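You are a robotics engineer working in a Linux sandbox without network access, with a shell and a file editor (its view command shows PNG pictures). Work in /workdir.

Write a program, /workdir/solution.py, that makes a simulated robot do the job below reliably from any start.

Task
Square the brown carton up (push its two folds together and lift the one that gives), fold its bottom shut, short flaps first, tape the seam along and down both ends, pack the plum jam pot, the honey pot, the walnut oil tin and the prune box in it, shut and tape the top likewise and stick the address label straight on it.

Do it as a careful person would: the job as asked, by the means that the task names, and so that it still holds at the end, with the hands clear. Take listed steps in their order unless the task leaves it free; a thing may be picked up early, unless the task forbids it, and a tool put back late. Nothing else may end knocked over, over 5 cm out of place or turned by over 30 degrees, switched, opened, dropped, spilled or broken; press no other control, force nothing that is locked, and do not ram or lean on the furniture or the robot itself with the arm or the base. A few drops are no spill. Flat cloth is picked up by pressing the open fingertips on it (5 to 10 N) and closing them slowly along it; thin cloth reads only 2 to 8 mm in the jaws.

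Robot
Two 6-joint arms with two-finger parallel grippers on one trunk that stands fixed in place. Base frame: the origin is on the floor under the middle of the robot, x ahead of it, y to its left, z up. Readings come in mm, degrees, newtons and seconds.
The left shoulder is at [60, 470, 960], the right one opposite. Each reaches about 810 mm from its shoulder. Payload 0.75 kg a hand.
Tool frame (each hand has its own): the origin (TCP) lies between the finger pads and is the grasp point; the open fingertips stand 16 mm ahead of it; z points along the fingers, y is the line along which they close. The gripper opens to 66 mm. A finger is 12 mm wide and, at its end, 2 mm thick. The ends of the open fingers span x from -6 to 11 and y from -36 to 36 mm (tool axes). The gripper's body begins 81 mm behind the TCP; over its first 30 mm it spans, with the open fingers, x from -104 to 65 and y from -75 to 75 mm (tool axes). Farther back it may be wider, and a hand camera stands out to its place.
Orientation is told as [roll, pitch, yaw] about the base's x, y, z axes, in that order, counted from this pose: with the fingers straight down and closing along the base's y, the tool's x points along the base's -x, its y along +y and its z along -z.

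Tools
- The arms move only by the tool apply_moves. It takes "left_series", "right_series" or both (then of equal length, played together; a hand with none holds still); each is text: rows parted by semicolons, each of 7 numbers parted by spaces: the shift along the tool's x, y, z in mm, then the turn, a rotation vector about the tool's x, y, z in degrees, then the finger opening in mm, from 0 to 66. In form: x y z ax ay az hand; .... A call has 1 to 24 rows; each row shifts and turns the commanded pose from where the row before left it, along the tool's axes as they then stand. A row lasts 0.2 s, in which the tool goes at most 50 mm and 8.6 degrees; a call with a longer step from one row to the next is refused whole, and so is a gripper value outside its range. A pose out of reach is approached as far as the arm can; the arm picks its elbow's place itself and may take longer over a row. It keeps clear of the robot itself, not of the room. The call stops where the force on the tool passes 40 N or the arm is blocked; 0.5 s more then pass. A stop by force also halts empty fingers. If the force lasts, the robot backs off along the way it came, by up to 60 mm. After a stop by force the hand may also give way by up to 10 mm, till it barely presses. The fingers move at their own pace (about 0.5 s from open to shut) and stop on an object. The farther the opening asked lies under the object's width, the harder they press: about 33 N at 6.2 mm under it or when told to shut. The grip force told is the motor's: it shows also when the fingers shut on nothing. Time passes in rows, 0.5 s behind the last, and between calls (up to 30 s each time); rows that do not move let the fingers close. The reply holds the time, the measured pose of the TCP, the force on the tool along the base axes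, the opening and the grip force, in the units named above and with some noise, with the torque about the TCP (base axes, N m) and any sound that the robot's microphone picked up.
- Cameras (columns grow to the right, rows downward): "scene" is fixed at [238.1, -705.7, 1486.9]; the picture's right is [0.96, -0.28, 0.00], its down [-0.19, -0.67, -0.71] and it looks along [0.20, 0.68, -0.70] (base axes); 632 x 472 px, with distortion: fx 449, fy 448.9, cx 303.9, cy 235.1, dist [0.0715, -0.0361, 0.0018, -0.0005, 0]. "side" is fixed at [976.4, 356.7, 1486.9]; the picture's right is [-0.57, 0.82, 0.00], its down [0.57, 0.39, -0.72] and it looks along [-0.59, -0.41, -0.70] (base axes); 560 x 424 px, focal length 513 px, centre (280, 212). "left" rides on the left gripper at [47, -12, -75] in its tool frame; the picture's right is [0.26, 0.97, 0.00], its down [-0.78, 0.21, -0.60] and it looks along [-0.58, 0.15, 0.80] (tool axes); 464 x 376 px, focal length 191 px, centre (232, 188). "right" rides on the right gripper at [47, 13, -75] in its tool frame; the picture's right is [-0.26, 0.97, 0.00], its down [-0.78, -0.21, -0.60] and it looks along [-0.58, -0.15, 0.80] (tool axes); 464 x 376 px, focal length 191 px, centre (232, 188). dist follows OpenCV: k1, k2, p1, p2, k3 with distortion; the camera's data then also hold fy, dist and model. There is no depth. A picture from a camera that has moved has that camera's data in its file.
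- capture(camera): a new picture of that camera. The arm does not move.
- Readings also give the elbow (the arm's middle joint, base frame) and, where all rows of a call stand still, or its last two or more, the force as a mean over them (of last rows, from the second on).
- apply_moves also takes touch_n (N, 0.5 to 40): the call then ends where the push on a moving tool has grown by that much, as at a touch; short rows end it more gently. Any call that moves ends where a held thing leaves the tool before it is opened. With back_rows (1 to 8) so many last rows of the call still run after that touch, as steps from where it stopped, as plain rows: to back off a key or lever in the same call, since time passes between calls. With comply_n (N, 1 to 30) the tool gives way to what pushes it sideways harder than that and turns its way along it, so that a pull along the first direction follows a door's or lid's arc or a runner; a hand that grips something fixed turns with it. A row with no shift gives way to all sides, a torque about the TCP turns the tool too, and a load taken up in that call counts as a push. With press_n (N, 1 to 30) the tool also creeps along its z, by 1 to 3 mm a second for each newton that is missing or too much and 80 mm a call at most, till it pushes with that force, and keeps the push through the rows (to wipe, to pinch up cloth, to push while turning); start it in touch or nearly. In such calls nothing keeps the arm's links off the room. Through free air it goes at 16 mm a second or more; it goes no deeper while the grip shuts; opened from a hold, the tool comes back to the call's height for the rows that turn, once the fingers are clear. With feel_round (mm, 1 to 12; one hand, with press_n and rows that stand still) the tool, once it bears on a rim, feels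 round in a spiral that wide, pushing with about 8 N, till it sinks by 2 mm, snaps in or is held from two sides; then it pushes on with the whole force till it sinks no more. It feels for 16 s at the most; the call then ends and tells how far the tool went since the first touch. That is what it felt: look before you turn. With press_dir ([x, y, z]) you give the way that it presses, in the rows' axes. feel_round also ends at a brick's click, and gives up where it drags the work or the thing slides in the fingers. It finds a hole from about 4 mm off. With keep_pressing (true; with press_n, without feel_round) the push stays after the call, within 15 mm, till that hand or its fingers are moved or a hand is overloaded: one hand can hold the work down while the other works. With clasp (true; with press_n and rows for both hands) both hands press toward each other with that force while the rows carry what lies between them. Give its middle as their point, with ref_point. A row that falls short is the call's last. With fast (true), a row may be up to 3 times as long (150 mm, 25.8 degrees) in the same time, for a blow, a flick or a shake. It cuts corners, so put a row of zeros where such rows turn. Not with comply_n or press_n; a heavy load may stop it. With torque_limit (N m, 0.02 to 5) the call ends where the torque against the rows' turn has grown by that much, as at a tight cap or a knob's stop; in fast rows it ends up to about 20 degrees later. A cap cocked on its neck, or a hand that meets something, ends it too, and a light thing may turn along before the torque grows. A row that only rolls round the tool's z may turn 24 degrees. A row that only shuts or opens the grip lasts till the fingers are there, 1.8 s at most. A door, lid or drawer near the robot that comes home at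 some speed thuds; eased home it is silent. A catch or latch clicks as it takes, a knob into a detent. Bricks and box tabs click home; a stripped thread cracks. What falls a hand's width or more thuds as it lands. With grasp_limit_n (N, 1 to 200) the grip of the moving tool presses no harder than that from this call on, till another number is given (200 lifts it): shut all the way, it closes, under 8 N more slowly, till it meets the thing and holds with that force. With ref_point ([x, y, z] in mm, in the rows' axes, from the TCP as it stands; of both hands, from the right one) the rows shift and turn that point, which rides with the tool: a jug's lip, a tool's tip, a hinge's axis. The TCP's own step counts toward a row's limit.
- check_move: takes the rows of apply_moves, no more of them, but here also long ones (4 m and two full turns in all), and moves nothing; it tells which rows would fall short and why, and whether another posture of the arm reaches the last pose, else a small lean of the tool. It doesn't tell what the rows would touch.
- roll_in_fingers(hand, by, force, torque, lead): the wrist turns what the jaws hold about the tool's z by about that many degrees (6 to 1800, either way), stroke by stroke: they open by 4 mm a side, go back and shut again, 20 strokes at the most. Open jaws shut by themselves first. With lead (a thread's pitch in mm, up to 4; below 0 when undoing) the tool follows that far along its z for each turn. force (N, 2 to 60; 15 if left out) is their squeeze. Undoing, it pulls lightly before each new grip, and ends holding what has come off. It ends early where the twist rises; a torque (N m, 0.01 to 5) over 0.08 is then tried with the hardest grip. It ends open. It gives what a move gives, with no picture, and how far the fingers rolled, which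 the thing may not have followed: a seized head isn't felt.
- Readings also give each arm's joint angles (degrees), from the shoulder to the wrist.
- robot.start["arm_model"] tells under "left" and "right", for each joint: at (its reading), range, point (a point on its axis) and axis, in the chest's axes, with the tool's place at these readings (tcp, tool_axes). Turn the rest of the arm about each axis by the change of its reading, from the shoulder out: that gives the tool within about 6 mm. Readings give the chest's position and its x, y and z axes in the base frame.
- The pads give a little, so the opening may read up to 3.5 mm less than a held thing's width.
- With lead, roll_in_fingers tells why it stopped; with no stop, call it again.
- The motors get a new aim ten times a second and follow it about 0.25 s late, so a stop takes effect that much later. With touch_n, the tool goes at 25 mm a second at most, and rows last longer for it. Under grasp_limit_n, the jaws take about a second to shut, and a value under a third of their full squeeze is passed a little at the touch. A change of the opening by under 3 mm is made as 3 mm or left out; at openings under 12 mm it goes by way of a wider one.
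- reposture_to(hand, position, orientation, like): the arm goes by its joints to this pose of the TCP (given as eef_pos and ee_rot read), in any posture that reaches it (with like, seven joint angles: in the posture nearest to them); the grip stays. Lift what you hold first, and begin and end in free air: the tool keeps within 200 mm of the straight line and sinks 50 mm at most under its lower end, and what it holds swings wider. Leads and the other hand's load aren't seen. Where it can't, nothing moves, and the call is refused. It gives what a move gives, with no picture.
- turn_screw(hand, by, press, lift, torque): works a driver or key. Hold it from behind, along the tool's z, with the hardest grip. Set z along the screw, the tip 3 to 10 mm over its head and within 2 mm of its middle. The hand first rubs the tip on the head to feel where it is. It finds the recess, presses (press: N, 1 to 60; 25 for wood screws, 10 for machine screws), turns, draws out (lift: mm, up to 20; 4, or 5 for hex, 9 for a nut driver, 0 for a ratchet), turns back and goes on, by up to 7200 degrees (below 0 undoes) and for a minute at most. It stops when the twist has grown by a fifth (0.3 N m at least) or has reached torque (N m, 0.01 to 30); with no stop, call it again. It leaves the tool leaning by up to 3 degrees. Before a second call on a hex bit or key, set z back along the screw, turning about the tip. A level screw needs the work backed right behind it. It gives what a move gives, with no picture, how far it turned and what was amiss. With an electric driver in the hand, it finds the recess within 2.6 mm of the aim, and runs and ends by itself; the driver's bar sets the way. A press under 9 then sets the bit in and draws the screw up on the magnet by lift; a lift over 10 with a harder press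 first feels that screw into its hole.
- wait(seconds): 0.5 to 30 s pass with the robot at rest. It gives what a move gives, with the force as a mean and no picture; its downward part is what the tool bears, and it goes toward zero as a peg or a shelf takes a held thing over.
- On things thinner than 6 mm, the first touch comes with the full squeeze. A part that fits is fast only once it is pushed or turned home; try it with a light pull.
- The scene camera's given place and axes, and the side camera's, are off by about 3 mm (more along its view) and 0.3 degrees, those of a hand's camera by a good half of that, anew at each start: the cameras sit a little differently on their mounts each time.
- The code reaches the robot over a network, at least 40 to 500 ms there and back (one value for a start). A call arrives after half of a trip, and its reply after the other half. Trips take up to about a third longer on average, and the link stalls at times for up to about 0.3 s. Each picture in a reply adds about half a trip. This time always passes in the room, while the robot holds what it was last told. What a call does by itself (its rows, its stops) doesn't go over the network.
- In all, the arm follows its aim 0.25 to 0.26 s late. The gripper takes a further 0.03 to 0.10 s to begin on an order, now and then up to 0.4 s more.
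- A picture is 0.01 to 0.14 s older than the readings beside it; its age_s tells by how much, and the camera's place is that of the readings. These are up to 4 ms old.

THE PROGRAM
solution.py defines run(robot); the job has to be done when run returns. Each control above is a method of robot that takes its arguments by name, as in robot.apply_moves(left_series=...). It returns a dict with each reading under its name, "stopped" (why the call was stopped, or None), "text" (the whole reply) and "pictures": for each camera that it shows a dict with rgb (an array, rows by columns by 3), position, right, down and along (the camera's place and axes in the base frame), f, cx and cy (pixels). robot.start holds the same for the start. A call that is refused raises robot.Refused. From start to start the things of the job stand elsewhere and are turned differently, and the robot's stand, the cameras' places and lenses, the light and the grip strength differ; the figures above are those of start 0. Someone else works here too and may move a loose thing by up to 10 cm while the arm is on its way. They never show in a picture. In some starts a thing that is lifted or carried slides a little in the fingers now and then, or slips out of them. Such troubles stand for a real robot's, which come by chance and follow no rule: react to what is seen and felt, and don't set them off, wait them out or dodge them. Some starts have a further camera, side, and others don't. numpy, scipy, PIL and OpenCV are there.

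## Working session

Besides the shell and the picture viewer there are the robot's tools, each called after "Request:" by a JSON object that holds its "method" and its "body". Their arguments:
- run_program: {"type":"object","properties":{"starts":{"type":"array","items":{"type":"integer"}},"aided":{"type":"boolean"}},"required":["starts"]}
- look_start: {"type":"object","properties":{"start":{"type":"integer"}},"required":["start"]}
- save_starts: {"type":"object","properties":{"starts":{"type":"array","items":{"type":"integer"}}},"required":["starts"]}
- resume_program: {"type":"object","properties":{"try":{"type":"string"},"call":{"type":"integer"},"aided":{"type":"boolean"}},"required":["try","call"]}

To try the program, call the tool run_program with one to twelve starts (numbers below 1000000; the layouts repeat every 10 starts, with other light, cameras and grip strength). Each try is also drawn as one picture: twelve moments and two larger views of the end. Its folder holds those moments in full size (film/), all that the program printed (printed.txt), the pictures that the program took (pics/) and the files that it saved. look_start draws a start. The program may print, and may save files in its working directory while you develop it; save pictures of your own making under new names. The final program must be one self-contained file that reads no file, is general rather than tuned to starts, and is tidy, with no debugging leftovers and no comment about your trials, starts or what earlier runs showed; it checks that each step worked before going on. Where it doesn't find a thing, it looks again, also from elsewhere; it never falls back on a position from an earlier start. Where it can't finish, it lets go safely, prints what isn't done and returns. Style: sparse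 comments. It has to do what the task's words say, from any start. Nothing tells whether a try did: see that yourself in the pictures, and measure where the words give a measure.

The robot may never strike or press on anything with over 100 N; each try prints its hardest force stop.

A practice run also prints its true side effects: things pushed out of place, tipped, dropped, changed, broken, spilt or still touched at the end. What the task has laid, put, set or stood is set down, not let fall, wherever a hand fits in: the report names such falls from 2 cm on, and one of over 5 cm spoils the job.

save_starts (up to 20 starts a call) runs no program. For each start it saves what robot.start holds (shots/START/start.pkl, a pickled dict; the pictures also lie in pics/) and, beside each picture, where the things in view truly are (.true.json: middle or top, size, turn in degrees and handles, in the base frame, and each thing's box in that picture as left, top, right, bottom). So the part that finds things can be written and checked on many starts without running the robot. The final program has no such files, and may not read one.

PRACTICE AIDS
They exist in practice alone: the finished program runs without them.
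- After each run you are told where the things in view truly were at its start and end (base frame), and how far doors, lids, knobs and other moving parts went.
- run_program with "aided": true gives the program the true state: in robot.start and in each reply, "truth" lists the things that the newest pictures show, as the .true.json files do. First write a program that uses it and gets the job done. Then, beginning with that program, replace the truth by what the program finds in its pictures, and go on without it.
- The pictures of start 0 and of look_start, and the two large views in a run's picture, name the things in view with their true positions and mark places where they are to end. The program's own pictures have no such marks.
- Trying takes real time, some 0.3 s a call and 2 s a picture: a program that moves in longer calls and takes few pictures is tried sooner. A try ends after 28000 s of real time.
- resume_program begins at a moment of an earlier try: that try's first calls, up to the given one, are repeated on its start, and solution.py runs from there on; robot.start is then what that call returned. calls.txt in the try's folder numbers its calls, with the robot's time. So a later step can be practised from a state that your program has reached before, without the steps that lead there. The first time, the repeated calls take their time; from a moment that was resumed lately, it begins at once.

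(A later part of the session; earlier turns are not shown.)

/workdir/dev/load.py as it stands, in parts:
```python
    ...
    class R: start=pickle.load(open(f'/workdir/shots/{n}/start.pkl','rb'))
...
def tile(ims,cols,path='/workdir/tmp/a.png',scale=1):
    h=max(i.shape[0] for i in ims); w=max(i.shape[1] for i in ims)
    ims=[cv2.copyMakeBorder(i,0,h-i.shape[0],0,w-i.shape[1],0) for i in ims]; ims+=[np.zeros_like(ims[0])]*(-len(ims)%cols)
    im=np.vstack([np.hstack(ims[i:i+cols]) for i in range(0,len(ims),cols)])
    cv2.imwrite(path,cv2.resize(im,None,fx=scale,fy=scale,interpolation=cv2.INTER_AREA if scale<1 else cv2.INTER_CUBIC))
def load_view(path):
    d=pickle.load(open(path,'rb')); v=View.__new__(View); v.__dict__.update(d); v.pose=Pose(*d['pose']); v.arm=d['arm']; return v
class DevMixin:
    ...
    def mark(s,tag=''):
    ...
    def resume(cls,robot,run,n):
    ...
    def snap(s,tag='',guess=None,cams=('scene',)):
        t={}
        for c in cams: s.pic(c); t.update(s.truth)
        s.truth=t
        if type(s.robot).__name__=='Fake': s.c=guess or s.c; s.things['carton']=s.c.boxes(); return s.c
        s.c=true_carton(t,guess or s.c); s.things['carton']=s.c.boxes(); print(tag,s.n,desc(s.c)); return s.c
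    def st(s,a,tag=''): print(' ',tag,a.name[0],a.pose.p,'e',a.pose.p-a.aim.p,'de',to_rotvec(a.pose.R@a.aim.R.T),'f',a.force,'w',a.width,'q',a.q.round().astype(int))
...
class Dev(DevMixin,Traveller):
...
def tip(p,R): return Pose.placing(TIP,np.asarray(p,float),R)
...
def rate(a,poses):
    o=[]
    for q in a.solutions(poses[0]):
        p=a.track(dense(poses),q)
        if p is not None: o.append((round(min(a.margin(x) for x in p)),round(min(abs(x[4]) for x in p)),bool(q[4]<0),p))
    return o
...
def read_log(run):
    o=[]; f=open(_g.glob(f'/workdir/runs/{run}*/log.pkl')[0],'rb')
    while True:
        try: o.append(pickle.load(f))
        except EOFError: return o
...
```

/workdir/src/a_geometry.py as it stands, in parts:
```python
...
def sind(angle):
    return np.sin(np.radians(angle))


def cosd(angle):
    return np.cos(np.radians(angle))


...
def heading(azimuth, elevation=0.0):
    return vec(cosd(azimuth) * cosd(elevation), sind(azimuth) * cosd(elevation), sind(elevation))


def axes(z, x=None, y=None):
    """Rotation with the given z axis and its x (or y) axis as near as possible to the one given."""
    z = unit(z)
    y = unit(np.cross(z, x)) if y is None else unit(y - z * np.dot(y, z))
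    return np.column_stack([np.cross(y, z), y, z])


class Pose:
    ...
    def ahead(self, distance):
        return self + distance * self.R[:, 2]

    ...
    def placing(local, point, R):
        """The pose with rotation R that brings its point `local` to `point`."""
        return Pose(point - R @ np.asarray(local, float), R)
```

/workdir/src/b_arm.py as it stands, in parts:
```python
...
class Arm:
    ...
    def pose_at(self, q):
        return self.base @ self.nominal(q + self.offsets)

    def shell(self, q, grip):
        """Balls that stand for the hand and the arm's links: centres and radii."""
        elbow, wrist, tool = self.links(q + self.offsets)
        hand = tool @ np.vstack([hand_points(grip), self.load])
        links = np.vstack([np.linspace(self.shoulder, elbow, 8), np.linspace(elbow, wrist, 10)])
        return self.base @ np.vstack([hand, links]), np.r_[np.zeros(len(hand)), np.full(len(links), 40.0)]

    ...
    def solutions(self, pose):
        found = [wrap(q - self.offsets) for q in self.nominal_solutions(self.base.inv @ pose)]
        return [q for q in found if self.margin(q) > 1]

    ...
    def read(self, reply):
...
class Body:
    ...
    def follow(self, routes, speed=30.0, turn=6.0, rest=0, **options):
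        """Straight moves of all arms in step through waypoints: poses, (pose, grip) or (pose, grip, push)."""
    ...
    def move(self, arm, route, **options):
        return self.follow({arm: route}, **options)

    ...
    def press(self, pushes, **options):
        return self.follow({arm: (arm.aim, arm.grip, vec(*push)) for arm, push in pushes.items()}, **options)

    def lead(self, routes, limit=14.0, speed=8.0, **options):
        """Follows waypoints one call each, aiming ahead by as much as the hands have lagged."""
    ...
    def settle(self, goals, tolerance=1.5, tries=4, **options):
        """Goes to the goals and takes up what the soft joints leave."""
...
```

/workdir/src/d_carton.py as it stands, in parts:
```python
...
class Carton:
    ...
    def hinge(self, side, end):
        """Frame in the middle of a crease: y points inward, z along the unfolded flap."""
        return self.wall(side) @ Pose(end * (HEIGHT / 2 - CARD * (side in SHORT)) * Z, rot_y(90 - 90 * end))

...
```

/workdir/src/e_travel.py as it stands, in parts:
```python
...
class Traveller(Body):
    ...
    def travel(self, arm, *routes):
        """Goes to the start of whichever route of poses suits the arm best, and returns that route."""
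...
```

```bash
cd /workdir && cat > tmp/t1.py <<'EOF'
exec(open('/workdir/dev/load.py').read())
b=Dev.resume(None,'034_start3',220); L=b.left; R=b.right; c=b.c
S={L:'front',R:'back'}; az=c.pose.yaw; U=c.pose.R[:,0]
for da in (30,38,45):
  for el in (-30,-38,-45):
    RM=axes(heading(az+da,el),x=-Z)
    out=-c.hinge('back',BOTTOM).R[:,1]; OUT=TIP+Y*34*np.sign(RM[:,1]@out); INN=OUT*vec(1,-1,1)
    def pt(y,z,u,local): return Pose.placing(local,c.hinge('back',BOTTOM)@vec(0,y,z)+u*U,RM)
    print(da,el,[ (u,[o[:3] for o in rate(R,[pt(-25,10,u,INN),pt(-7,-8,u,INN)])]) for u in (20,40)], [(u,[o[:3] for o in rate(R,[pt(-28,92,u,OUT),pt(-26,54,u,OUT),pt(54,7,u,OUT)])]) for u in (70,85)])
EOF
python tmp/t1.py
```

```text
30 -30 [(20, [(30, 42, False), (30, 43, True)]), (40, [(26, 43, False), (26, 44, True)])] [(70, [(33, 30, False), (33, 32, True)]), (85, [(30, 31, False), (30, 32, True)])]
30 -38 [(20, [(30, 43, False), (30, 45, True)]), (40, [(26, 45, False), (26, 46, True)])] [(70, [(32, 34, False), (32, 35, True)]), (85, [(29, 35, False), (29, 37, True)])]
30 -45 [(20, [(29, 47, False), (29, 49, True)]), (40, [(24, 50, False), (24, 51, True)])] [(70, [(30, 40, False), (28, 42, True)]), (85, [(24, 43, False), (24, 44, True)])]
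38 -30 [(20, [(25, 52, False), (25, 53, True)]), (40, [(21, 52, False), (21, 54, True)])] [(70, [(30, 40, False), (30, 42, True)]), (85, [(27, 41, False), (27, 42, True)])]
38 -38 [(20, [(25, 53, False), (25, 54, True)]), (40, [(20, 55, False), (20, 56, True)])] [(70, [(29, 43, False), (29, 44, True)]), (85, [(25, 44, False), (25, 46, True)])]
38 -45 [(20, [(23, 56, False), (23, 58, True)]), (40, [(17, 60, False), (17, 61, True)])] [(70, [(26, 48, False), (26, 49, True)]), (85, [(13, 50, False), (13, 52, True)])]
45 -30 [(20, [(20, 60, False), (20, 61, True)]), (40, [(14, 62, False), (14, 63, True)])] [(70, [(26, 49, False), (26, 50, True)]), (85, [(22, 50, False), (22, 51, True)])]
45 -38 [(20, [(19, 61, False), (19, 63, True)]), (40, [(12, 64, False), (12, 66, True)])] [(70, [(25, 51, False), (25, 52, True)]), (85, [(16, 53, False), (16, 54, True)])]
45 -45 [(20, [(18, 65, False), (18, 66, True)]), (40, [(3, 70, False), (3, 71, True)])] [(70, [(15, 55, False), (15, 56, True)]), (85, [])]
```

```bash
cd /workdir && cat > solution.py <<'EOF'
exec(open('/workdir/dev/load.py').read())
def run(robot):
    b=Dev.resume(robot,'034_start3',220); L=b.left; R=b.right; c=b.c; ALL=('left','right','scene')
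    S={L:'front',R:'back'}; az=c.pose.yaw; U=c.pose.R[:,0]; u0=80; u1=30
    RM={L:axes(heading(az-90,-50),x=-Z),R:axes(heading(az+40,-36),x=-Z)}
    out=-c.hinge('back',BOTTOM).R[:,1]; OUT=TIP+Y*34*np.sign(RM[R][:,1]@out); INN=OUT*vec(1,-1,1)
    def pt(a,y,z,u=u1,local=TIP): return Pose.placing(local,c.hinge(S[a],BOTTOM)@vec(0,y,z)+u*U,RM[a])
    def larc(a,k,r=50,load=1,local=TIP,down=0):
        T=8.0*(min(k+6,12)+0.33*max(0,k-6))*load
        return pt(a,r*sind(k)-7*cosd(k),r*cosd(k)+7*sind(k),u1 if a is L else u0,local=local),(0 if a is L else 66),c.hinge(S[a],BOTTOM).R@vec(0,cosd(k),-sind(k))*T/r-down*Z
    def rep(t):
        cc=b.snap(t)
        for a,l in ((L,TIP),(R,OUT)): print('   ',a.name,cc.hinge(S[a],BOTTOM).inv@(a.pose@l),a.pose.p-a.aim.p,a.force)
    R.grip=66; L.grip=0
    b.travel(R,[pt(R,-25,10,u1,INN),pt(R,-8,-8,u1,INN)]); b.travel(L,[pt(L,-40,70),pt(L,-25,52)])
    b.settle({R:pt(R,-7,-8,u1,INN),L:pt(L,-22,52)}); rep('ready')
    b.lead({L:[larc(L,k,down=1.5) for k in (-3,10,22,34,46)]}); rep('45')
    b.lead({L:[larc(L,k,r) for k,r in ((60,48),(75,44),(88,40))]}); rep('90'); b.mark('front')
    b.press({L:-13*Z},rest=1); rep('pressed')
    b.move(R,[pt(R,-25,10,u1,INN),pt(R,-25,92,u1,INN),pt(R,-28,92,u0,OUT)],speed=15); b.settle({R:pt(R,-26,54,u0,OUT)}); rep('straddle')
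    b.lead({R:[larc(R,k,local=OUT) for k in (-3,10,22,34,46)]}); rep('45')
    b.lead({R:[larc(R,k,r,local=OUT) for k,r in ((60,52),(75,53),(88,54))]}); rep('90')
    b.press({R:-15*Z,L:0*Z},rest=1); rep('held')
    b.settle({L:L.pose+25*Z},tolerance=6); b.move(L,L.aim.ahead(-80)); b.snap('free',cams=ALL); b.st(R); b.mark('held')
EOF
python dev/dry.py
```

```text
dry okcall 249 gap 18 palm [210. 209.] margin [55. 29.] q4 [26, 48]
call 250 gap 7 palm [210. 197.] margin [55. 28.] q4 [26, 46]
call 251 gap 2 palm [210. 186.] margin [55. 27.] q4 [26, 45]
call 253 gap 2 palm [210. 186.] margin [55. 27.] q4 [26, 45]
call 255 gap 9 palm [235. 186.] margin [57. 27.] q4 [30, 45]
```

```bash
cd /workdir && sed -i 's/u1=30/u1=5/; s/heading(az-90,-50)/heading(az-75,-48)/' solution.py && python dev/dry.py
```

```text
dry okcall 250 gap 15 palm [206. 197.] margin [52. 28.] q4 [36, 46]
call 251 gap 10 palm [206. 186.] margin [52. 27.] q4 [36, 45]
call 253 gap 10 palm [206. 186.] margin [52. 27.] q4 [36, 45]
call 255 gap 5 palm [231. 186.] margin [54. 27.] q4 [39, 45]
```

```bash
cd /workdir && cat > tmp/t1.py <<'EOF'
exec(open('/workdir/dev/load.py').read())
b=Dev.resume(None,'034_start3',220); L=b.left; R=b.right; c=b.c
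S={L:'front',R:'back'}; az=c.pose.yaw; U=c.pose.R[:,0]
for la,le in ((-75,-48),(-90,-40),(-90,-35),(-105,-40),(-120,-40),(-60,-35)):
  for da,el in ((40,-36),(45,-30)):
    RM={L:axes(heading(az+la,le),x=-Z),R:axes(heading(az+da,el),x=-Z)}
    out=-c.hinge('back',BOTTOM).R[:,1]; OUT=TIP+Y*34*np.sign(RM[R][:,1]@out); INN=OUT*vec(1,-1,1)
    def pt(a,y,z,u,local=TIP): return Pose.placing(local,c.hinge(S[a],BOTTOM)@vec(0,y,z)+u*U,RM[a])
    ql=L.solutions(pt(L,40,7,20))[0]; qr=R.solutions(pt(R,54,7,80,OUT))[0]
    (A,ra),(B,rb)=L.shell(ql,0),R.shell(qr,66); D=cdist(A,B)-ra[:,None]-rb; i,j=np.unravel_index(D.argmin(),D.shape)
    print(la,le,da,el,D.min().round(),L.pose_at(ql).inv@A[i],R.pose_at(qr).inv@B[j],ql.round())
EOF
python tmp/t1.py
```

```text
-75 -48 40 -36 4.0 [-9.2  6.   6. ] [-9.2 39.   6. ] [ 58.  17. 101. -46.  35.  64.]
-75 -48 45 -30 5.0 [-5.  2. 16.] [-5. 35. 16.] [ 58.  17. 101. -46.  35.  64.]
-90 -40 40 -36 4.0 [-9.2  6.   6. ] [-9.2 39.   6. ] [ 54.  14. 111. -65.  15.  70.]
-90 -40 45 -30 6.0 [-5.  2. 16.] [-5. 35. 16.] [ 54.  14. 111. -65.  15.  70.]
-90 -35 40 -36 6.0 [-9.2  6.   6. ] [-9.2 39.   6. ] [  55.   14.  115. -107.   14.  112.]
-90 -35 45 -30 6.0 [-5.  2. 16.] [-5. 35. 16.] [  55.   14.  115. -107.   14.  112.]
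-105 -40 40 -36 3.0 [-9.2  6.   6. ] [-9.2 39.   6. ] [ 48.  13. 112.  47.  10. -56.]
-105 -40 45 -30 7.0 [-5.  2. 16.] [-5. 35. 16.] [ 48.  13. 112.  47.  10. -56.]
-120 -40 40 -36 1.0 [-9.2  6.   6. ] [-9.2 39.   6. ] [ 42.  15. 109.  64.  26. -85.]
-120 -40 45 -30 8.0 [-5.  2. 16.] [-5. 35. 16.] [ 42.  15. 109.  64.  26. -85.]
-60 -35 40 -36 8.0 [-9.2  0.8  6. ] [-9.2 39.   6. ] [ 66.  22. 102. -75.  48. 105.]
-60 -35 45 -30 6.0 [-5.  2. 16.] [-5. 35. 16.] [ 66.  22. 102. -75.  48. 105.]
```

```bash
cd /workdir && sed -i 's/u1=5/u1=-5/; s/heading(az-75,-48)/heading(az-75,-42)/' solution.py && python dev/dry.py
```

```text
dry okcall 250 gap 19 palm [196. 197.] margin [52. 28.] q4 [34, 46]
call 251 gap 15 palm [196. 186.] margin [52. 27.] q4 [34, 45]
call 253 gap 15 palm [196. 186.] margin [52. 27.] q4 [34, 45]
call 255 gap 9 palm [221. 186.] margin [55. 27.] q4 [37, 45]
```

Request:
{"method": "resume_program", "body": {"try": "034_start3", "call": 220, "aided": true}}

```text
start 3: the program ran to its end; ended at 366 s after 49 calls; force stops 0; side effects: pk carton back bottom is still touched; pk carton front bottom is still touched; picture: runs/035_start3/film.png
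truly, at the start (base frame, mm): brown carton middle [473.0, 35.0, 742.0], turned -90.0 degrees; plum jam pot middle [407.0, 255.0, 771.0], turned -152.0 degrees; brown carton inside top [428.0, 35.0, 818.0], turned -90.0 degrees; honey pot middle [384.0, 364.0, 771.0], turned 133.0 degrees; walnut oil tin middle [505.0, 248.0, 770.0], turned 145.0 degrees; prune box middle [498.0, 345.0, 760.0], turned 54.0 degrees; address label middle [410.0, -340.0, 815.0], turned -90.0 degrees; brown carton back bottom flap middle [384.0, -115.0, 751.0], turned to 0.0 degrees (shut 90.0, open 0.0); brown carton left bottom flap middle [388.0, 70.0, 748.0], turned to 0.0 degrees (shut 90.0, open 0.0); brown carton right bottom flap middle [388.0, -150.0, 744.0], turned to -0.0 degrees (shut 90.0, open 0.0); brown carton front bottom flap middle [384.0, 35.0, 742.0], turned to 0.0 degrees (shut 90.0, open 0.0); brown carton left wall middle [473.0, 70.0, 748.0], turned to 2.0 degrees (shut 90.0, open 0.0); brown carton back wall middle [473.0, -115.0, 751.0], turned to 178.0 degrees (shut 90.0, open 0.0); brown carton right wall middle [473.0, -150.0, 744.0], turned to 2.0 degrees (shut 90.0, open 0.0); brown carton left top flap middle [558.0, 70.0, 748.0], turned to 0.0 degrees (shut 90.0, open 0.0); red tape gun middle [677.0, 211.0, 769.0], turned -90.0 degrees
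truly, at the end (base frame, mm): brown carton middle [386.0, 41.0, 866.0], turned -104.0 degrees; plum jam pot middle [407.0, 256.0, 771.0], turned -153.0 degrees; brown carton inside top [460.0, 23.0, 911.0], turned -104.0 degrees; honey pot middle [384.0, 364.0, 771.0], turned 133.0 degrees; walnut oil tin middle [502.0, 276.0, 770.0], turned 138.0 degrees; prune box middle [499.0, 349.0, 760.0], turned 58.0 degrees; address label middle [410.0, -340.0, 815.0], turned -90.0 degrees; brown carton left bottom flap middle [477.0, 93.0, 911.0], turned to 93.0 degrees (shut 90.0, open 0.0); brown carton front bottom flap middle [385.0, 41.0, 955.0], turned to -2.1 degrees (shut 90.0, open 0.0); brown carton back bottom flap middle [497.0, 10.0, 917.0], turned to 89.7 degrees (shut 90.0, open 0.0); brown carton left wall middle [487.0, 130.0, 866.0], turned to 88.5 degrees (shut 90.0, open 0.0); brown carton right bottom flap middle [443.0, -51.0, 913.0], turned to 89.7 degrees (shut 90.0, open 0.0); brown carton back wall middle [534.0, 1.0, 866.0], turned to 91.5 degrees (shut 90.0, open 0.0); brown carton right wall middle [433.0, -88.0, 866.0], turned to 88.5 degrees (shut 90.0, open 0.0); brown carton front top flap middle [386.0, 41.0, 778.0], turned to -0.6 degrees (shut 90.0, open 0.0); brown carton left top flap middle [487.0, 129.0, 781.0], turned to 0.4 degrees (shut 90.0, open 0.0)
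truly, parts that move: brown carton back bottom flap turns from 90 (shut) to 0 (open) degrees: 0 at the start, -7.2 to 89.7 on the way, 89.7 at the end; brown carton left bottom flap turns from 90 (shut) to 0 (open) degrees: 0 at the start, 0 to 160.6 on the way, 93 at the end; brown carton right bottom flap turns from 90 (shut) to 0 (open) degrees: -0 at the start, -0 to 154.8 on the way, 89.7 at the end; brown carton front bottom flap turns from 90 (shut) to 0 (open) degrees: 0 at the start, -5.8 to 2.3 on the way, -2.1 at the end; brown carton left wall turns from 90 (shut) to 0 (open) degrees: 2 at the start, 2 to 92.4 on the way, 88.5 at the end; brown carton back wall turns from 90 (shut) to 0 (open) degrees: 178 at the start, 87.6 to 178 on the way, 91.5 at the end; brown carton right wall turns from 90 (shut) to 0 (open) degrees: 2 at the start, 2 to 92.4 on the way, 88.5 at the end; brown carton left top flap turns from 90 (shut) to 0 (open) degrees: 0 at the start, 0 to 0.5 on the way, 0.4 at the end
ready 229 p[415.8  26.8 866.3] az50.4 up[-0.0, -0.0, -1.0] sh87 fb=-6 bb=-7 lb=95 rb=94
    left [  5.6 -22.8  53.3] [-3.9 -5.7 -4. ] [-0.9 -0.5 -1. ]
    right [ 40.3 -60.   -6.5] [-0.2 -0.1  6.8] [-12.6  -6.7   0.3]
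45 235 p[438.4  15.  875.3] az45.6 up[-0.09, 0.09, -0.99] sh87 lb=94 rb=93
    left [17.1 -3.9 19.2] [ -7.7  -5.5 -12. ] [-9.6 11.9 -0.3]
    right [ 43.7 -53.6   2.9] [ 18.2 -18.2   7.7] [ 0.7 -6.6  1.3]
90 239 p[449.6   5.2 869. ] az45.6 up[-0.03, 0.03, -1.0] sh87 fb=-2 bt=6 bb=-2 lb=94 rb=93
    left [17.8 -4.3 -4.8] [-10.7  -2.8 -18.1] [-6.5  5.8  6.2]
    right [ 41.8 -55.3  -2.9] [ 26.3 -27.    7.1] [-0.6 -7.1  1.5]
MARK front 240
pressed 242 p[450.1   5.  866.2] az45.9 up[-0.0, -0.0, -1.0] sh87 fb=-2 bt=6 bb=-4 lb=94 rb=93
    left [18.4 -4.3 -4.7] [-12.1  -2.6 -23.9] [-4.8  3.5  8.2]
    right [ 41.3 -55.5  -5.4] [ 25.6 -26.    7.3] [-0.4 -6.9  2.8]
straddle 248 p[464.5  13.8 878.7] az59.5 up[0.19, -0.11, -0.97] sh89 ft=6 fb=-3 bb=54 lb=93 rb=90
    left [ 9.9 -5.9 -4.3] [-11.7  -0.8 -30.6] [-2.5  3.   2.5]
    right [ 45.5 -12.6  26.9] [ 10.6 -11.   11.1] [ 7.3  1.3 -0.3]
45 254 p[455.5  19.9 866.6] az75.9 up[0.0, -0.0, -1.0] sh87 ft=3 fb=-3 bb=55 lb=93 rb=90
    left [ -7.   -5.2 -12. ] [-15.   -3.3 -30.8] [-1.9  0.9  2.2]
    right [49.8 41.4 37.2] [ 2.9 -4.   9.9] [16.1  8.7  1.2]
90 258 p[458.1  21.5 866.3] az76.1 up[0.0, 0.0, -1.0] sh88 fb=-3 bt=2 bb=85 lb=93 rb=90
    left [ -9.6  -5.  -11.8] [-12.   -1.1 -30.8] [-1.6  0.8  1.5]
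    right [58.4 69.4 11.7] [-6.3  3.4  9.3] [-3.9 -2.8 12.5]
held 260 p[460.6  20.8 866.3] az76.3 up[0.0, 0.0, -1.0] sh88 fb=-2 bt=4 bb=89 lb=93 rb=90
    left [-4.1 -4.1 -3.7] [-10.3  -7.3 -22.9] [ 1.2 -5.8 -5.3]
    right [54.4 67.1  7. ] [-2.6 -0.4  6.1] [-3.3 -3.1 20.8]
free 268 p[460.1  20.9 866.2] az76.2 up[0.0, 0.0, -1.0] sh88 fb=-2 bt=4 bb=90 lb=93 rb=90
   r [448.3  58.7 936.7] e [-2.9 -0.5  5.8] de [ 0.1  3.3 -2.3] f [-3.5 -2.5 21.8] w 66.0 q [ 43  42  64  56  45 -73]
MARK held 269
```

View /workdir/runs/035_start3/film.png

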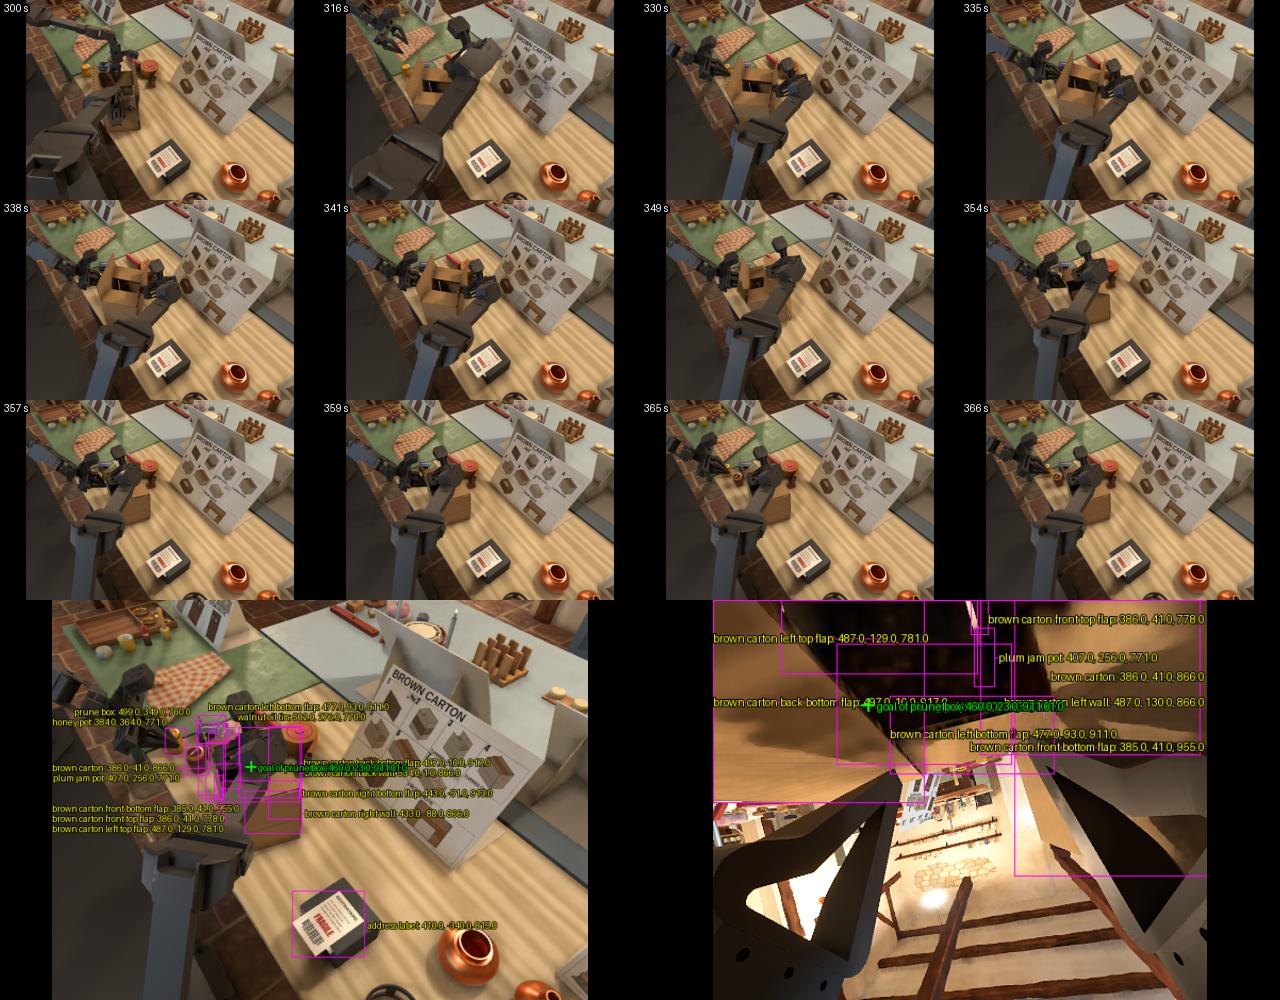

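```bash
cd /workdir && cat > tmp/t1.py <<'EOF'
exec(open('/workdir/dev/load.py').read())
b=Dev.resume(None,'034_start3',220); L=b.left; R=b.right; c=b.c
for n,t,s,(l,r) in read_log('035'):
    if 225<n<245:
        H=c.hinge('front',BOTTOM); 
        print(n,round(t,1),H.inv@(L.pose_at(l[0])@TIP),H.inv@(L.pose_at(l[1])@TIP),l[2]@H.R,' R',(R.pose_at(r[0]).p-R.pose_at(r[1]).p)@H.R,r[2]@H.R)
EOF
python tmp/t1.py
```

```text
226 327.9 [  7.7 -19.6  47.2] [  0.  -22.9  54.9] [ 6.5  9.5 -2.7]  R [ 1.3 -0.6  6.6] [ 5.1 -1.6  3.1]
227 328.9 [  5.3 -23.1  53.3] [ -1.8 -24.6  58.2] [ 6.4 10.2 -2.2]  R [ 1.6 -0.7  5.4] [13.2 -4.2  0.8]
228 329.9 [  5.4 -23.2  53.2] [ -1.8 -23.8  57.3] [ 1.  -0.4 -1. ]  R [ 0.2 -0.1  6.8] [13.2 -5.5  0.3]
230 331.0 [  5.4 -10.3  47.5] [ -1.8 -10.6  53.9] [-3.7 -8.2 -0.2]  R [-0.2  0.   7.4] [12.8 -3.9  1.3]
231 332.0 [ 6.4  2.4 49.7] [-1.9  1.2 56.2] [ -4.9 -10.5  -0.6]  R [0.6 5.5 7.2] [12.  -2.4  1.1]
232 333.0 [ 4.9 10.5 47.4] [-2.7 11.2 55.2] [ -2.4 -12.1  -0.2]  R [ 1.4 10.8  7.2] [11.2 -1.5  2. ]
233 333.9 [ 6.7 21.2 41.1] [-2.5 22.2 52.6] [ -4.4 -14.3   0.5]  R [ 2.  18.8  7.6] [7.7 1.5 2.8]
234 334.9 [ 5.7 29.  37.6] [-3.6 31.7 49.8] [ -3.1 -15.   -0.3]  R [ 2.5 25.7  7.8] [4.6 4.7 1.3]
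236 336.1 [ 5.3 36.  28.1] [-3.6 39.9 41. ] [ -4.4 -18.3   2.5]  R [ 3.6 33.4  6.7] [5.4 5.1 0.9]
237 337.1 [ 6.7 39.1 15.7] [-3.  43.5 29.3] [ 0.3 -6.9  5.6]  R [ 4.6 38.7  6.7] [5.5 6.4 1.4]
238 338.0 [ 6.2 36.   0.9] [-2.9 43.  19.5] [-0.3 -8.7  6.2]  R [ 4.1 37.5  7.1] [5.9 4.1 1.5]
240 339.3 [ 6.2 36.   0.9] [-2.9 43.  19.5] [-0.1 -8.7  4.9]  R [ 4.1 37.5  7.1] [5.4 5.1 1.8]
241 340.7 [ 6.9 34.6 -4.9] [-2.9 43.  19.5] [ 0.4 -5.9  8.2]  R [ 3.8 36.3  7.4] [5.6 4.1 2.8]
243 344.0 [  5.4  34.3 -10.2] [-2.9 43.  19.5] [ 1.2 -2.7  2.6]  R [ 2.6 16.5  8.9] [16.1 -2.7 -0.3]
244 345.8 [  5.2  33.8 -10.8] [-2.9 43.  19.5] [-0.3 -2.   3.1]  R [ 2.  12.8 12.6] [-1.7  4.1  7.4]
```

```bash
cd /workdir && cat > solution.py <<'EOF'
exec(open('/workdir/dev/load.py').read())
def run(robot):
    b=Dev.resume(robot,'034_start3',220); L=b.left; R=b.right; c=b.c; ALL=('left','right','scene')
    S={L:'front',R:'back'}; az=c.pose.yaw; U=c.pose.R[:,0]; u0=80
    RM={L:axes(heading(az-80,-45),x=-Z),R:axes(heading(az+48,-42),x=-Z)}
    def pt(a,y,z,u=0): return tip(c.hinge(S[a],BOTTOM)@vec(0,y,z)+u*U,RM[a])
    def larc(a,k,r=56,load=1,down=0):
        T=10.0*(min(k+6,12)+0.33*max(0,k-6))*load
        return pt(a,r*sind(k)-7*cosd(k),r*cosd(k)+7*sind(k)),0,c.hinge(S[a],BOTTOM).R@vec(0,cosd(k),-sind(k))*T/r-down*Z
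    def rep(t):
        cc=b.snap(t)
        for a in S: H=cc.hinge(S[a],BOTTOM); print('   ',a.name,H.inv@(a.pose@TIP),(a.pose.p-a.aim.p)@H.R,a.force@H.R)
    R.grip=0; L.grip=0
    b.travel(R,[pt(R,-35,70),pt(R,-25,56)]); b.travel(L,[pt(L,-35,10),pt(L,-8,2)])
    b.settle({R:pt(R,-22,58),L:pt(L,-8,2)}); rep('ready')
    for k in (0,12,24,36,48): b.lead({R:larc(R,k,down=1),L:pt(L,-8,2)},limit=25); rep(k)
    b.lead({R:[larc(R,k,r) for k,r in ((60,54),(75,50),(88,46))]}); b.press({R:-20*Z},rest=1); rep('90'); b.mark('back'); c=b.c
    b.move(L,[pt(L,-25,5),pt(L,-25,58)]); b.settle({L:pt(L,-20,58)})
    for k in (0,12,24,36,48): b.lead({L:larc(L,k)}); rep(k)
    b.lead({L:[larc(L,k,r) for k,r in ((60,54),(75,50),(88,46))]}); b.press({L:-12*Z},rest=1); rep('90'); b.mark('both')
    b.follow({a:[larc(a,k,48,load=l) for k,l in ((75,.6),(60,.2),(45,0))]+[pt(a,15,75)] for a in S},speed=8,rest=1); c=b.snap('tent'); b.mark('tent')
EOF
python dev/dry.py
```

```text
dry ok
```

Request:
{"method": "resume_program", "body": {"try": "034_start3", "call": 220, "aided": true}}

```text
start 3: the program ran to its end; ended at 362 s after 48 calls; force stops 0; side effects: none; picture: runs/036_start3/film.png
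truly, at the start (base frame, mm): brown carton middle [473.0, 35.0, 742.0], turned -90.0 degrees; plum jam pot middle [407.0, 255.0, 771.0], turned -152.0 degrees; brown carton inside top [428.0, 35.0, 818.0], turned -90.0 degrees; honey pot middle [384.0, 364.0, 771.0], turned 133.0 degrees; walnut oil tin middle [505.0, 248.0, 770.0], turned 145.0 degrees; prune box middle [498.0, 345.0, 760.0], turned 54.0 degrees; address label middle [410.0, -340.0, 815.0], turned -90.0 degrees; brown carton back bottom flap middle [384.0, -115.0, 751.0], turned to 0.0 degrees (shut 90.0, open 0.0); brown carton left bottom flap middle [388.0, 70.0, 748.0], turned to 0.0 degrees (shut 90.0, open 0.0); brown carton right bottom flap middle [388.0, -150.0, 744.0], turned to -0.0 degrees (shut 90.0, open 0.0); brown carton front bottom flap middle [384.0, 35.0, 742.0], turned to 0.0 degrees (shut 90.0, open 0.0); brown carton left wall middle [473.0, 70.0, 748.0], turned to 2.0 degrees (shut 90.0, open 0.0); brown carton back wall middle [473.0, -115.0, 751.0], turned to 178.0 degrees (shut 90.0, open 0.0); brown carton right wall middle [473.0, -150.0, 744.0], turned to 2.0 degrees (shut 90.0, open 0.0); brown carton left top flap middle [558.0, 70.0, 748.0], turned to 0.0 degrees (shut 90.0, open 0.0); red tape gun middle [677.0, 211.0, 769.0], turned -90.0 degrees
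truly, at the end (base frame, mm): brown carton middle [393.0, 50.0, 866.0], turned -129.0 degrees; plum jam pot middle [407.0, 256.0, 771.0], turned -153.0 degrees; brown carton inside top [453.0, 2.0, 911.0], turned -129.0 degrees; honey pot middle [384.0, 364.0, 771.0], turned 133.0 degrees; walnut oil tin middle [502.0, 276.0, 770.0], turned 138.0 degrees; prune box middle [499.0, 349.0, 760.0], turned 58.0 degrees; address label middle [410.0, -340.0, 815.0], turned -90.0 degrees; brown carton front bottom flap middle [395.0, 50.0, 955.0], turned to 1.5 degrees (shut 90.0, open 0.0); brown carton back bottom flap middle [484.0, -33.0, 939.0], turned to 53.4 degrees (shut 90.0, open 0.0); brown carton right bottom flap middle [405.0, -59.0, 913.0], turned to 89.8 degrees (shut 90.0, open 0.0); brown carton left bottom flap middle [497.0, 57.0, 911.0], turned to 93.1 degrees (shut 90.0, open 0.0); brown carton back wall middle [508.0, -52.0, 866.0], turned to 92.6 degrees (shut 90.0, open 0.0); brown carton right wall middle [380.0, -87.0, 866.0], turned to 87.4 degrees (shut 90.0, open 0.0); brown carton left wall middle [522.0, 85.0, 866.0], turned to 87.4 degrees (shut 90.0, open 0.0); brown carton front top flap middle [393.0, 51.0, 778.0], turned to -0.4 degrees (shut 90.0, open 0.0); brown carton back top flap middle [504.0, -48.0, 777.0], turned to 8.2 degrees (shut 90.0, open 0.0)
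truly, parts that move: brown carton back bottom flap turns from 90 (shut) to 0 (open) degrees: 0 at the start, -7.2 to 90.6 on the way, 53.4 at the end; brown carton left bottom flap turns from 90 (shut) to 0 (open) degrees: 0 at the start, 0 to 96.9 on the way, 93.1 at the end; brown carton right bottom flap turns from 90 (shut) to 0 (open) degrees: -0 at the start, -0 to 98.1 on the way, 89.8 at the end; brown carton front bottom flap turns from 90 (shut) to 0 (open) degrees: 0 at the start, -5.7 to 12.1 on the way, 1.5 at the end; brown carton left wall turns from 90 (shut) to 0 (open) degrees: 2 at the start, 2 to 88 on the way, 87.4 at the end; brown carton back wall turns from 90 (shut) to 0 (open) degrees: 178 at the start, 92 to 178 on the way, 92.6 at the end; brown carton right wall turns from 90 (shut) to 0 (open) degrees: 2 at the start, 2 to 88 on the way, 87.4 at the end; brown carton left top flap turns from 90 (shut) to 0 (open) degrees: 0 at the start, 0 to 0 on the way, 0 at the end
4. ] [1.8 0.2 4.2]
    right [ -1.  -10.2  53.1] [-1.3  1.7  5.6] [18.8 -7.4 -0.2]
12 232 p[414.2  28.5 867.6] az50.5 up[0.01, -0.01, -1.0] sh87 fb=-6 bb=7 lb=93 rb=90
    left [-0.2 -5.7 -1.2] [ 7.3 -0.6 -6.8] [-2.3 -9.  -1.3]
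    right [-1.   2.  53.3] [-1.7  3.3  5.5] [19.9 -8.4 -0.8]
24 234 p[415.7  27.4 866.8] az50.5 up[0.0, -0.0, -1.0] sh87 fb=-5 bb=22 lb=93 rb=90
    left [ 1.2 -5.8  2.2] [ 8.1  1.  -5.5] [-2.1 -3.9 -4.1]
    right [-0.7 17.2 52.6] [-2.   5.   4.8] [18.3 -8.5 -0.2]
36 236 p[415.5  27.3 866.5] az50.5 up[0.0, -0.0, -1.0] sh87 fb=-5 bb=31 lb=93 rb=90
    left [ 1.2 -5.7  4. ] [ 8.6  1.9 -3.6] [ 5.3  9.3 -4.9]
    right [-1.2 27.7 48.5] [-2.9  5.9  4.3] [18.  -7.8  1.1]
48 238 p[414.5  28.9 866.3] az50.5 up[-0.0, 0.0, -1.0] sh88 fb=-5 bb=37 lb=93 rb=90
    left [ 0.3 -5.8  2.5] [ 8.2  1.  -3.8] [ 2.9  9.  -3.9]
    right [-1.2 31.7 44.8] [-2.8  3.   6.5] [14.  -7.   3.4]
90 243 p[416.6  27.  866.3] az50.5 up[-0.0, 0.0, -1.0] sh88 fb=-5 bb=90 lb=93 rb=90
    left [ 0.  -9.1  2.7] [ 8.   0.7 -3.5] [ 3.1  8.3 -3.7]
    right [-0.4 36.2  5.7] [-1.8  0.7 -0.5] [ 7.1 -2.  22.7]
MARK back 244
0 251 p[418.2  26.  866.3] az50.5 up[-0.0, -0.0, -1.0] sh88 bt=3 bb=90 lb=93 rb=90
    left [ 1.5 -7.2 55.1] [ 8.4  1.5 -4.8] [-3.7 -9.8 -0.4]
    right [-1.  38.   5.1] [-2.2  0.8 -1.1] [ 4.3 -1.5 22.7]
12 253 p[425.5  19.9 865.9] az50.5 up[-0.01, 0.0, -1.0] sh88 bt=10 bb=90 lb=93 rb=90
    left [ 1.  -6.5 57.2] [ 8.7  1.7 -3.5] [ -3.2 -10.1  -2.7]
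    right [-1.6 47.7  4.5] [-2.8  0.6 -2.2] [ 1.   1.4 19.8]
24 255 p[432.5  14.1 865. ] az50.5 up[-0.01, 0.01, -1.0] sh88 bt=16 bb=90 lb=93 rb=90
    left [-0.2 -6.1 51.8] [ 8.1  1.4 -5.8] [ -2.2 -10.7   0.1]
    right [-1.9 56.9  4.9] [-3.2  0.1 -2.8] [-1.5  1.2 19.8]
36 257 p[436.   11.  864.3] az50.5 up[-0.02, 0.02, -1.0] sh88 fb=3 bt=18 bb=90 lb=93 rb=90
    left [ 0.7 -2.1 46.1] [ 8.7 -0.  -8.5] [ -2.3 -12.6   0.2]
    right [-2.1 62.3  4.7] [-3.5  0.2 -3.9] [-3.8  2.1 19.6]
48 259 p[437.3  10.1 865.2] az50.4 up[-0.03, 0.02, -1.0] sh88 fb=12 bt=18 bb=90 lb=93 rb=93
    left [ 4.2  5.1 38.8] [12.4 -0.9 -9.7] [ -4.7 -16.3   0.7]
    right [-2.3 62.6  4.1] [-3.4 -1.7 -3.6] [-2.7  0.5 21.3]
90 264 p[449.6  -0.  864.3] az50.3 up[-0.02, 0.02, -1.0] sh88 bt=19 bb=91 lb=93 rb=98
    left [ 5.9 -4.6 -4.8] [ 15.5  -8.3 -22.5] [ 0.2 -8.4  7.4]
    right [-2.1 78.3  4.2] [-2.9 -1.1 -3.8] [ 1.   0.7 20.7]
MARK both 265
tent 267 p[450.8  -0.8 866. ] az50.6 up[-0.0, 0.0, -1.0] sh87 bt=8 bb=53 lb=93 rb=90
MARK tent 268
```

```bash
cd /workdir && cat runs/033_start3/printed.txt; cat runs/032_start3/printed.txt; cat runs/031_start3/printed.txt | tail -22; python dev/mont.py 036 3 1.0 crop=150,100,560,400 n=250-264
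```

```text
45 198 p[411.1   5.4 866.4] az66.3 up[-0.0, -0.0, -1.0] sh85 fb=-5 bb=-7 lb=40 rb=40
    left [-1.1 22.8 31.3] [ 6.5  3.2 -3.8] 64.9
    right [-0.9 31.1 40.2] [ 1.5 -2.3  4.8] 64.9
90 200 p[408.    3.5 866.4] az66.4 up[0.0, 0.0, -1.0] sh87 fb=-6 bb=-7 lb=95 rb=85
    left [-1.  39.2 -3.2] [ 5.   1.4 -5. ] 65.6
    right [-0.6 52.1  4.8] [-1.  -0.4  2.5] 65.6
118 202 p[406.6   1.7 866.4] az66.0 up[0.0, -0.0, -1.0] sh87 fb=-6 bb=-7 lb=131 rb=114
    left [  1.3  35.5 -30.6] [ 2.3  0.5 -9.6] 66.0
    right [ -1.3  48.4 -20.8] [-3.  -2.   0.2] 66.0
MARK 118 203
138 205 p[406.7   1.  866.4] az65.8 up[0.0, -0.0, -1.0] sh87 fb=-6 bb=-7 lb=154 rb=132
    left [  1.3  23.  -45.3] [  3.9   2.8 -10.5] 66.0
    right [ -1.6  39.3 -34.2] [-3.1 -2.6  0.4] 66.0
pinch 207 p[410.3   6.4 867. ] az65.4 up[-0.0, 0.0, -1.0] sh86 fb=-6 bb=-7 lb=160 rb=155
    left [  2.4  20.5 -53. ] [  1.9   0.  -11.1] 23.1
    right [ -0.8  20.8 -41.9] [-1.6 -3.  -0.3] 23.8
MARK pinch 208
rel 212 p[411.    8.1 866.5] az64.6 up[0.0, 0.0, -1.0] sh87 fb=-6 bb=-7 lb=91 rb=86
MARK rel 213
0 180 p[420.2 -29.5 869.6] az43.9 up[0.01, -0.02, -1.0] sh88 fb=-5 bb=-3
10 186 p[408.8   9.4 867.3] az65.8 up[0.0, 0.01, -1.0] sh87 fb=-5 bb=10
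free 190 p[408.8   8.7 866.3] az66.3 up[-0.0, -0.0, -1.0] sh85 fb=-5 bb=-7
MARK free 191
45 199 p[412.1   7.  866.4] az65.8 up[-0.0, 0.0, -1.0] sh85 fb=-5 bb=-7 lb=13 rb=31
   l [473.3 128.2 954.3] e [14.3 13.2 -1.6] de [-0.1 -0.   1.6] f [-3.4  9.8  6.9] w 49.0 q [36 39 52  9 90  7]
   r [362.1 -99.3 964.9] e [ 3.3 -1.9  8.6] de [ 0.7 -0.5 -0.7] f [ -7.1 -11.6   2.5] w 50.0 q [  50   16   87    3   63 -100]
  >> 201 stopped in row 2 (right hand): the force on the tool passed its limit  []
115 206 p[414.4  -4.8 866.2] az66.0 up[-0.0, 0.0, -1.0] sh86 fb=-5 bb=-7 lb=12 rb=74
   l [478.8 124.7 920.2] e [19.3 16.9 10.9] de [-0.7 -1.   2.9] f [20.5 -6.2  3.6] w 49.0 q [36 37 62  9 77 10]
   r [375.9 -87.1 935. ] e [11.1 -1.3 29.4] de [ 1.8 -2.3 -0.9] f [-3.9 -8.2 38.4] w 51.3 q [ 50  18  91   2  52 -99]
MARK 115 207
rel 211 p[402.6  -7.  866.4] az68.8 up[0.0, 0.0, -1.0] sh85 fb=-5 bb=-12 rb=42
MARK rel 212
[-82.3   0.8  40. ]
half 135 p[419.9 -22.  900. ] az70.3 up[0.66, -0.21, -0.72] sh73 bb=-43
    p[438.2 -22.5 893.4] az70.2 up[0.74, -0.25, -0.62] sh67 bb=-50
up 137 p[408.5 -29.1 907.4] az41.9 up[0.1, -0.1, -0.99] sh73 bb=-53
    p[420.  -30.  899.3] az42.7 up[0.18, -0.17, -0.97] sh67 bb=-60
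down 140 p[417.5 -33.6 867.3] az41.8 up[0.01, -0.01, -1.0] sh73 bb=-43
down 145 p[416.3 -32.8 867.1] az42.0 up[0.01, 0.0, -1.0] sh73 bb=-32
MARK stood 146
   l [439.8 101.5 979.8] e [-3.3 -8.9 -8.3] de [-0.2  1.3 -0.4] f [ 2.2 -3.  -1.9] w 3.1 q [44 29 64 -1 78 84]
L 154 p[415.7 -30.5 867.1] az42.8 up[0.0, 0.0, -1.0] sh71 fb=-7 bb=-32
   l [405.2  80.8 976. ] e [14.3  4.4  9.1] de [-1.1 -1.1  0.7] f [-1.7  9.7  8.7] w 3.1 q [49 19 83 -4 57 92]
   r [ 451.6 -142.8  967.9] e [ 3.1 -4.5  7.1] de [ 0.6 -0.4 -0.5] f [-13.2  -8.2  -1.7] w 2.4 q [ 29  35  61  30  90 -13]
t110 160 p[425.2 -30.4 868.2] az43.0 up[0.02, -0.02, -1.0] sh108 fb=-17 bb=-32
   l [400.2  40.5 976.4] e [24.8 16.4  9.3] de [-0.5 -0.5  2.9] f [-4.1 19.5 11.8] w 3.7 q [53 25 73 -7 62 99]
   r [ 468.5 -108.7  966.7] e [ 24.8 -31.8   5.3] de [ 0.  -1.1 -1.4] f [19.5 -1.   6.3] w 3.1 q [31 43 46 29 94 -7]
t146 166 p[429.9 -32.8 867. ] az45.7 up[0.01, -0.01, -1.0] sh135 fb=-14 bb=-28
MARK t146 167
   l [412.8  97.8 973.6] e [-12.3 -17.    1.4] de [-1.2  0.3 -1.3] f [  8.1 -13.3   3.4] w 2.7 q [46 18 85 -1 57 86]
   r [ 433.1 -161.7  968.5] e [ 0.2  1.1 12.4] de [ 1.3 -0.4 -0.8] f [13.7  7.2  5. ] w 2.7 q [ 28  29  71  30  87 -16]
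t90 173 p[419.6 -31.7 868.6] az42.5 up[0.02, -0.03, -1.0] sh91 fb=-18 bb=-34
Lfree 176 p[419.4 -29.8 867.8] az43.7 up[0.01, -0.01, -1.0] sh88 fb=-5 bb=-32
MARK Lfree 177Traceback (most recent call last):
  File "/workdir/dev/mont.py", line 17, in <module>
    h=max(i.shape[0] for i in ims); w=max(i.shape[1] for i in ims)
ValueError: max() iterable argument is empty
```

View /workdir/tmp/a.png

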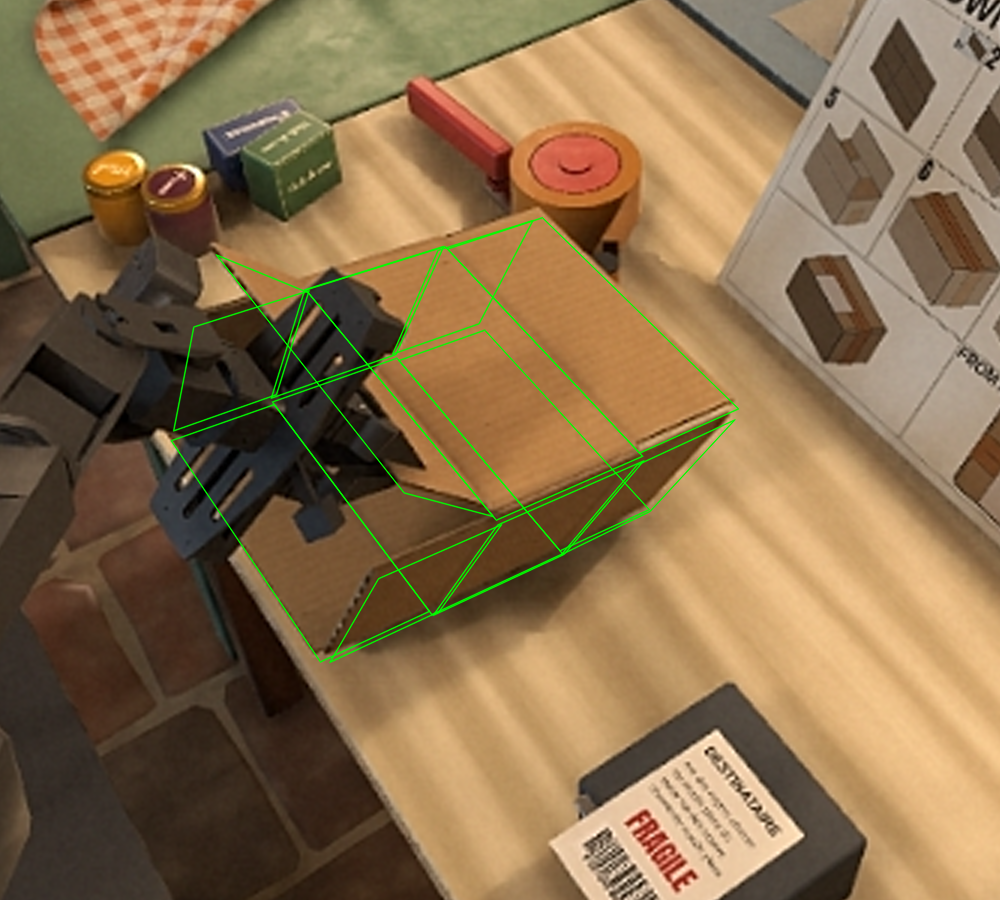

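```bash
cd /workdir && ls runs/036_start3/pics | grep png | tr '\n' ' '; python - <<'EOF'
exec(open('/workdir/dev/load.py').read())
ims=[load_view(f).rgb[130:400,170:470,::-1] for f in sorted(_g.glob('/workdir/runs/036_start3/v*.pkl'))[6:12]]
tile(ims,3,scale=1.5)
EOF
```

```text
273_scene.png 275_scene.png 277_scene.png 279_scene.png 281_scene.png 283_scene.png 288_scene.png 296_scene.png 298_scene.png 300_scene.png 302_scene.png 304_scene.png 309_scene.png 312_scene.png 
```

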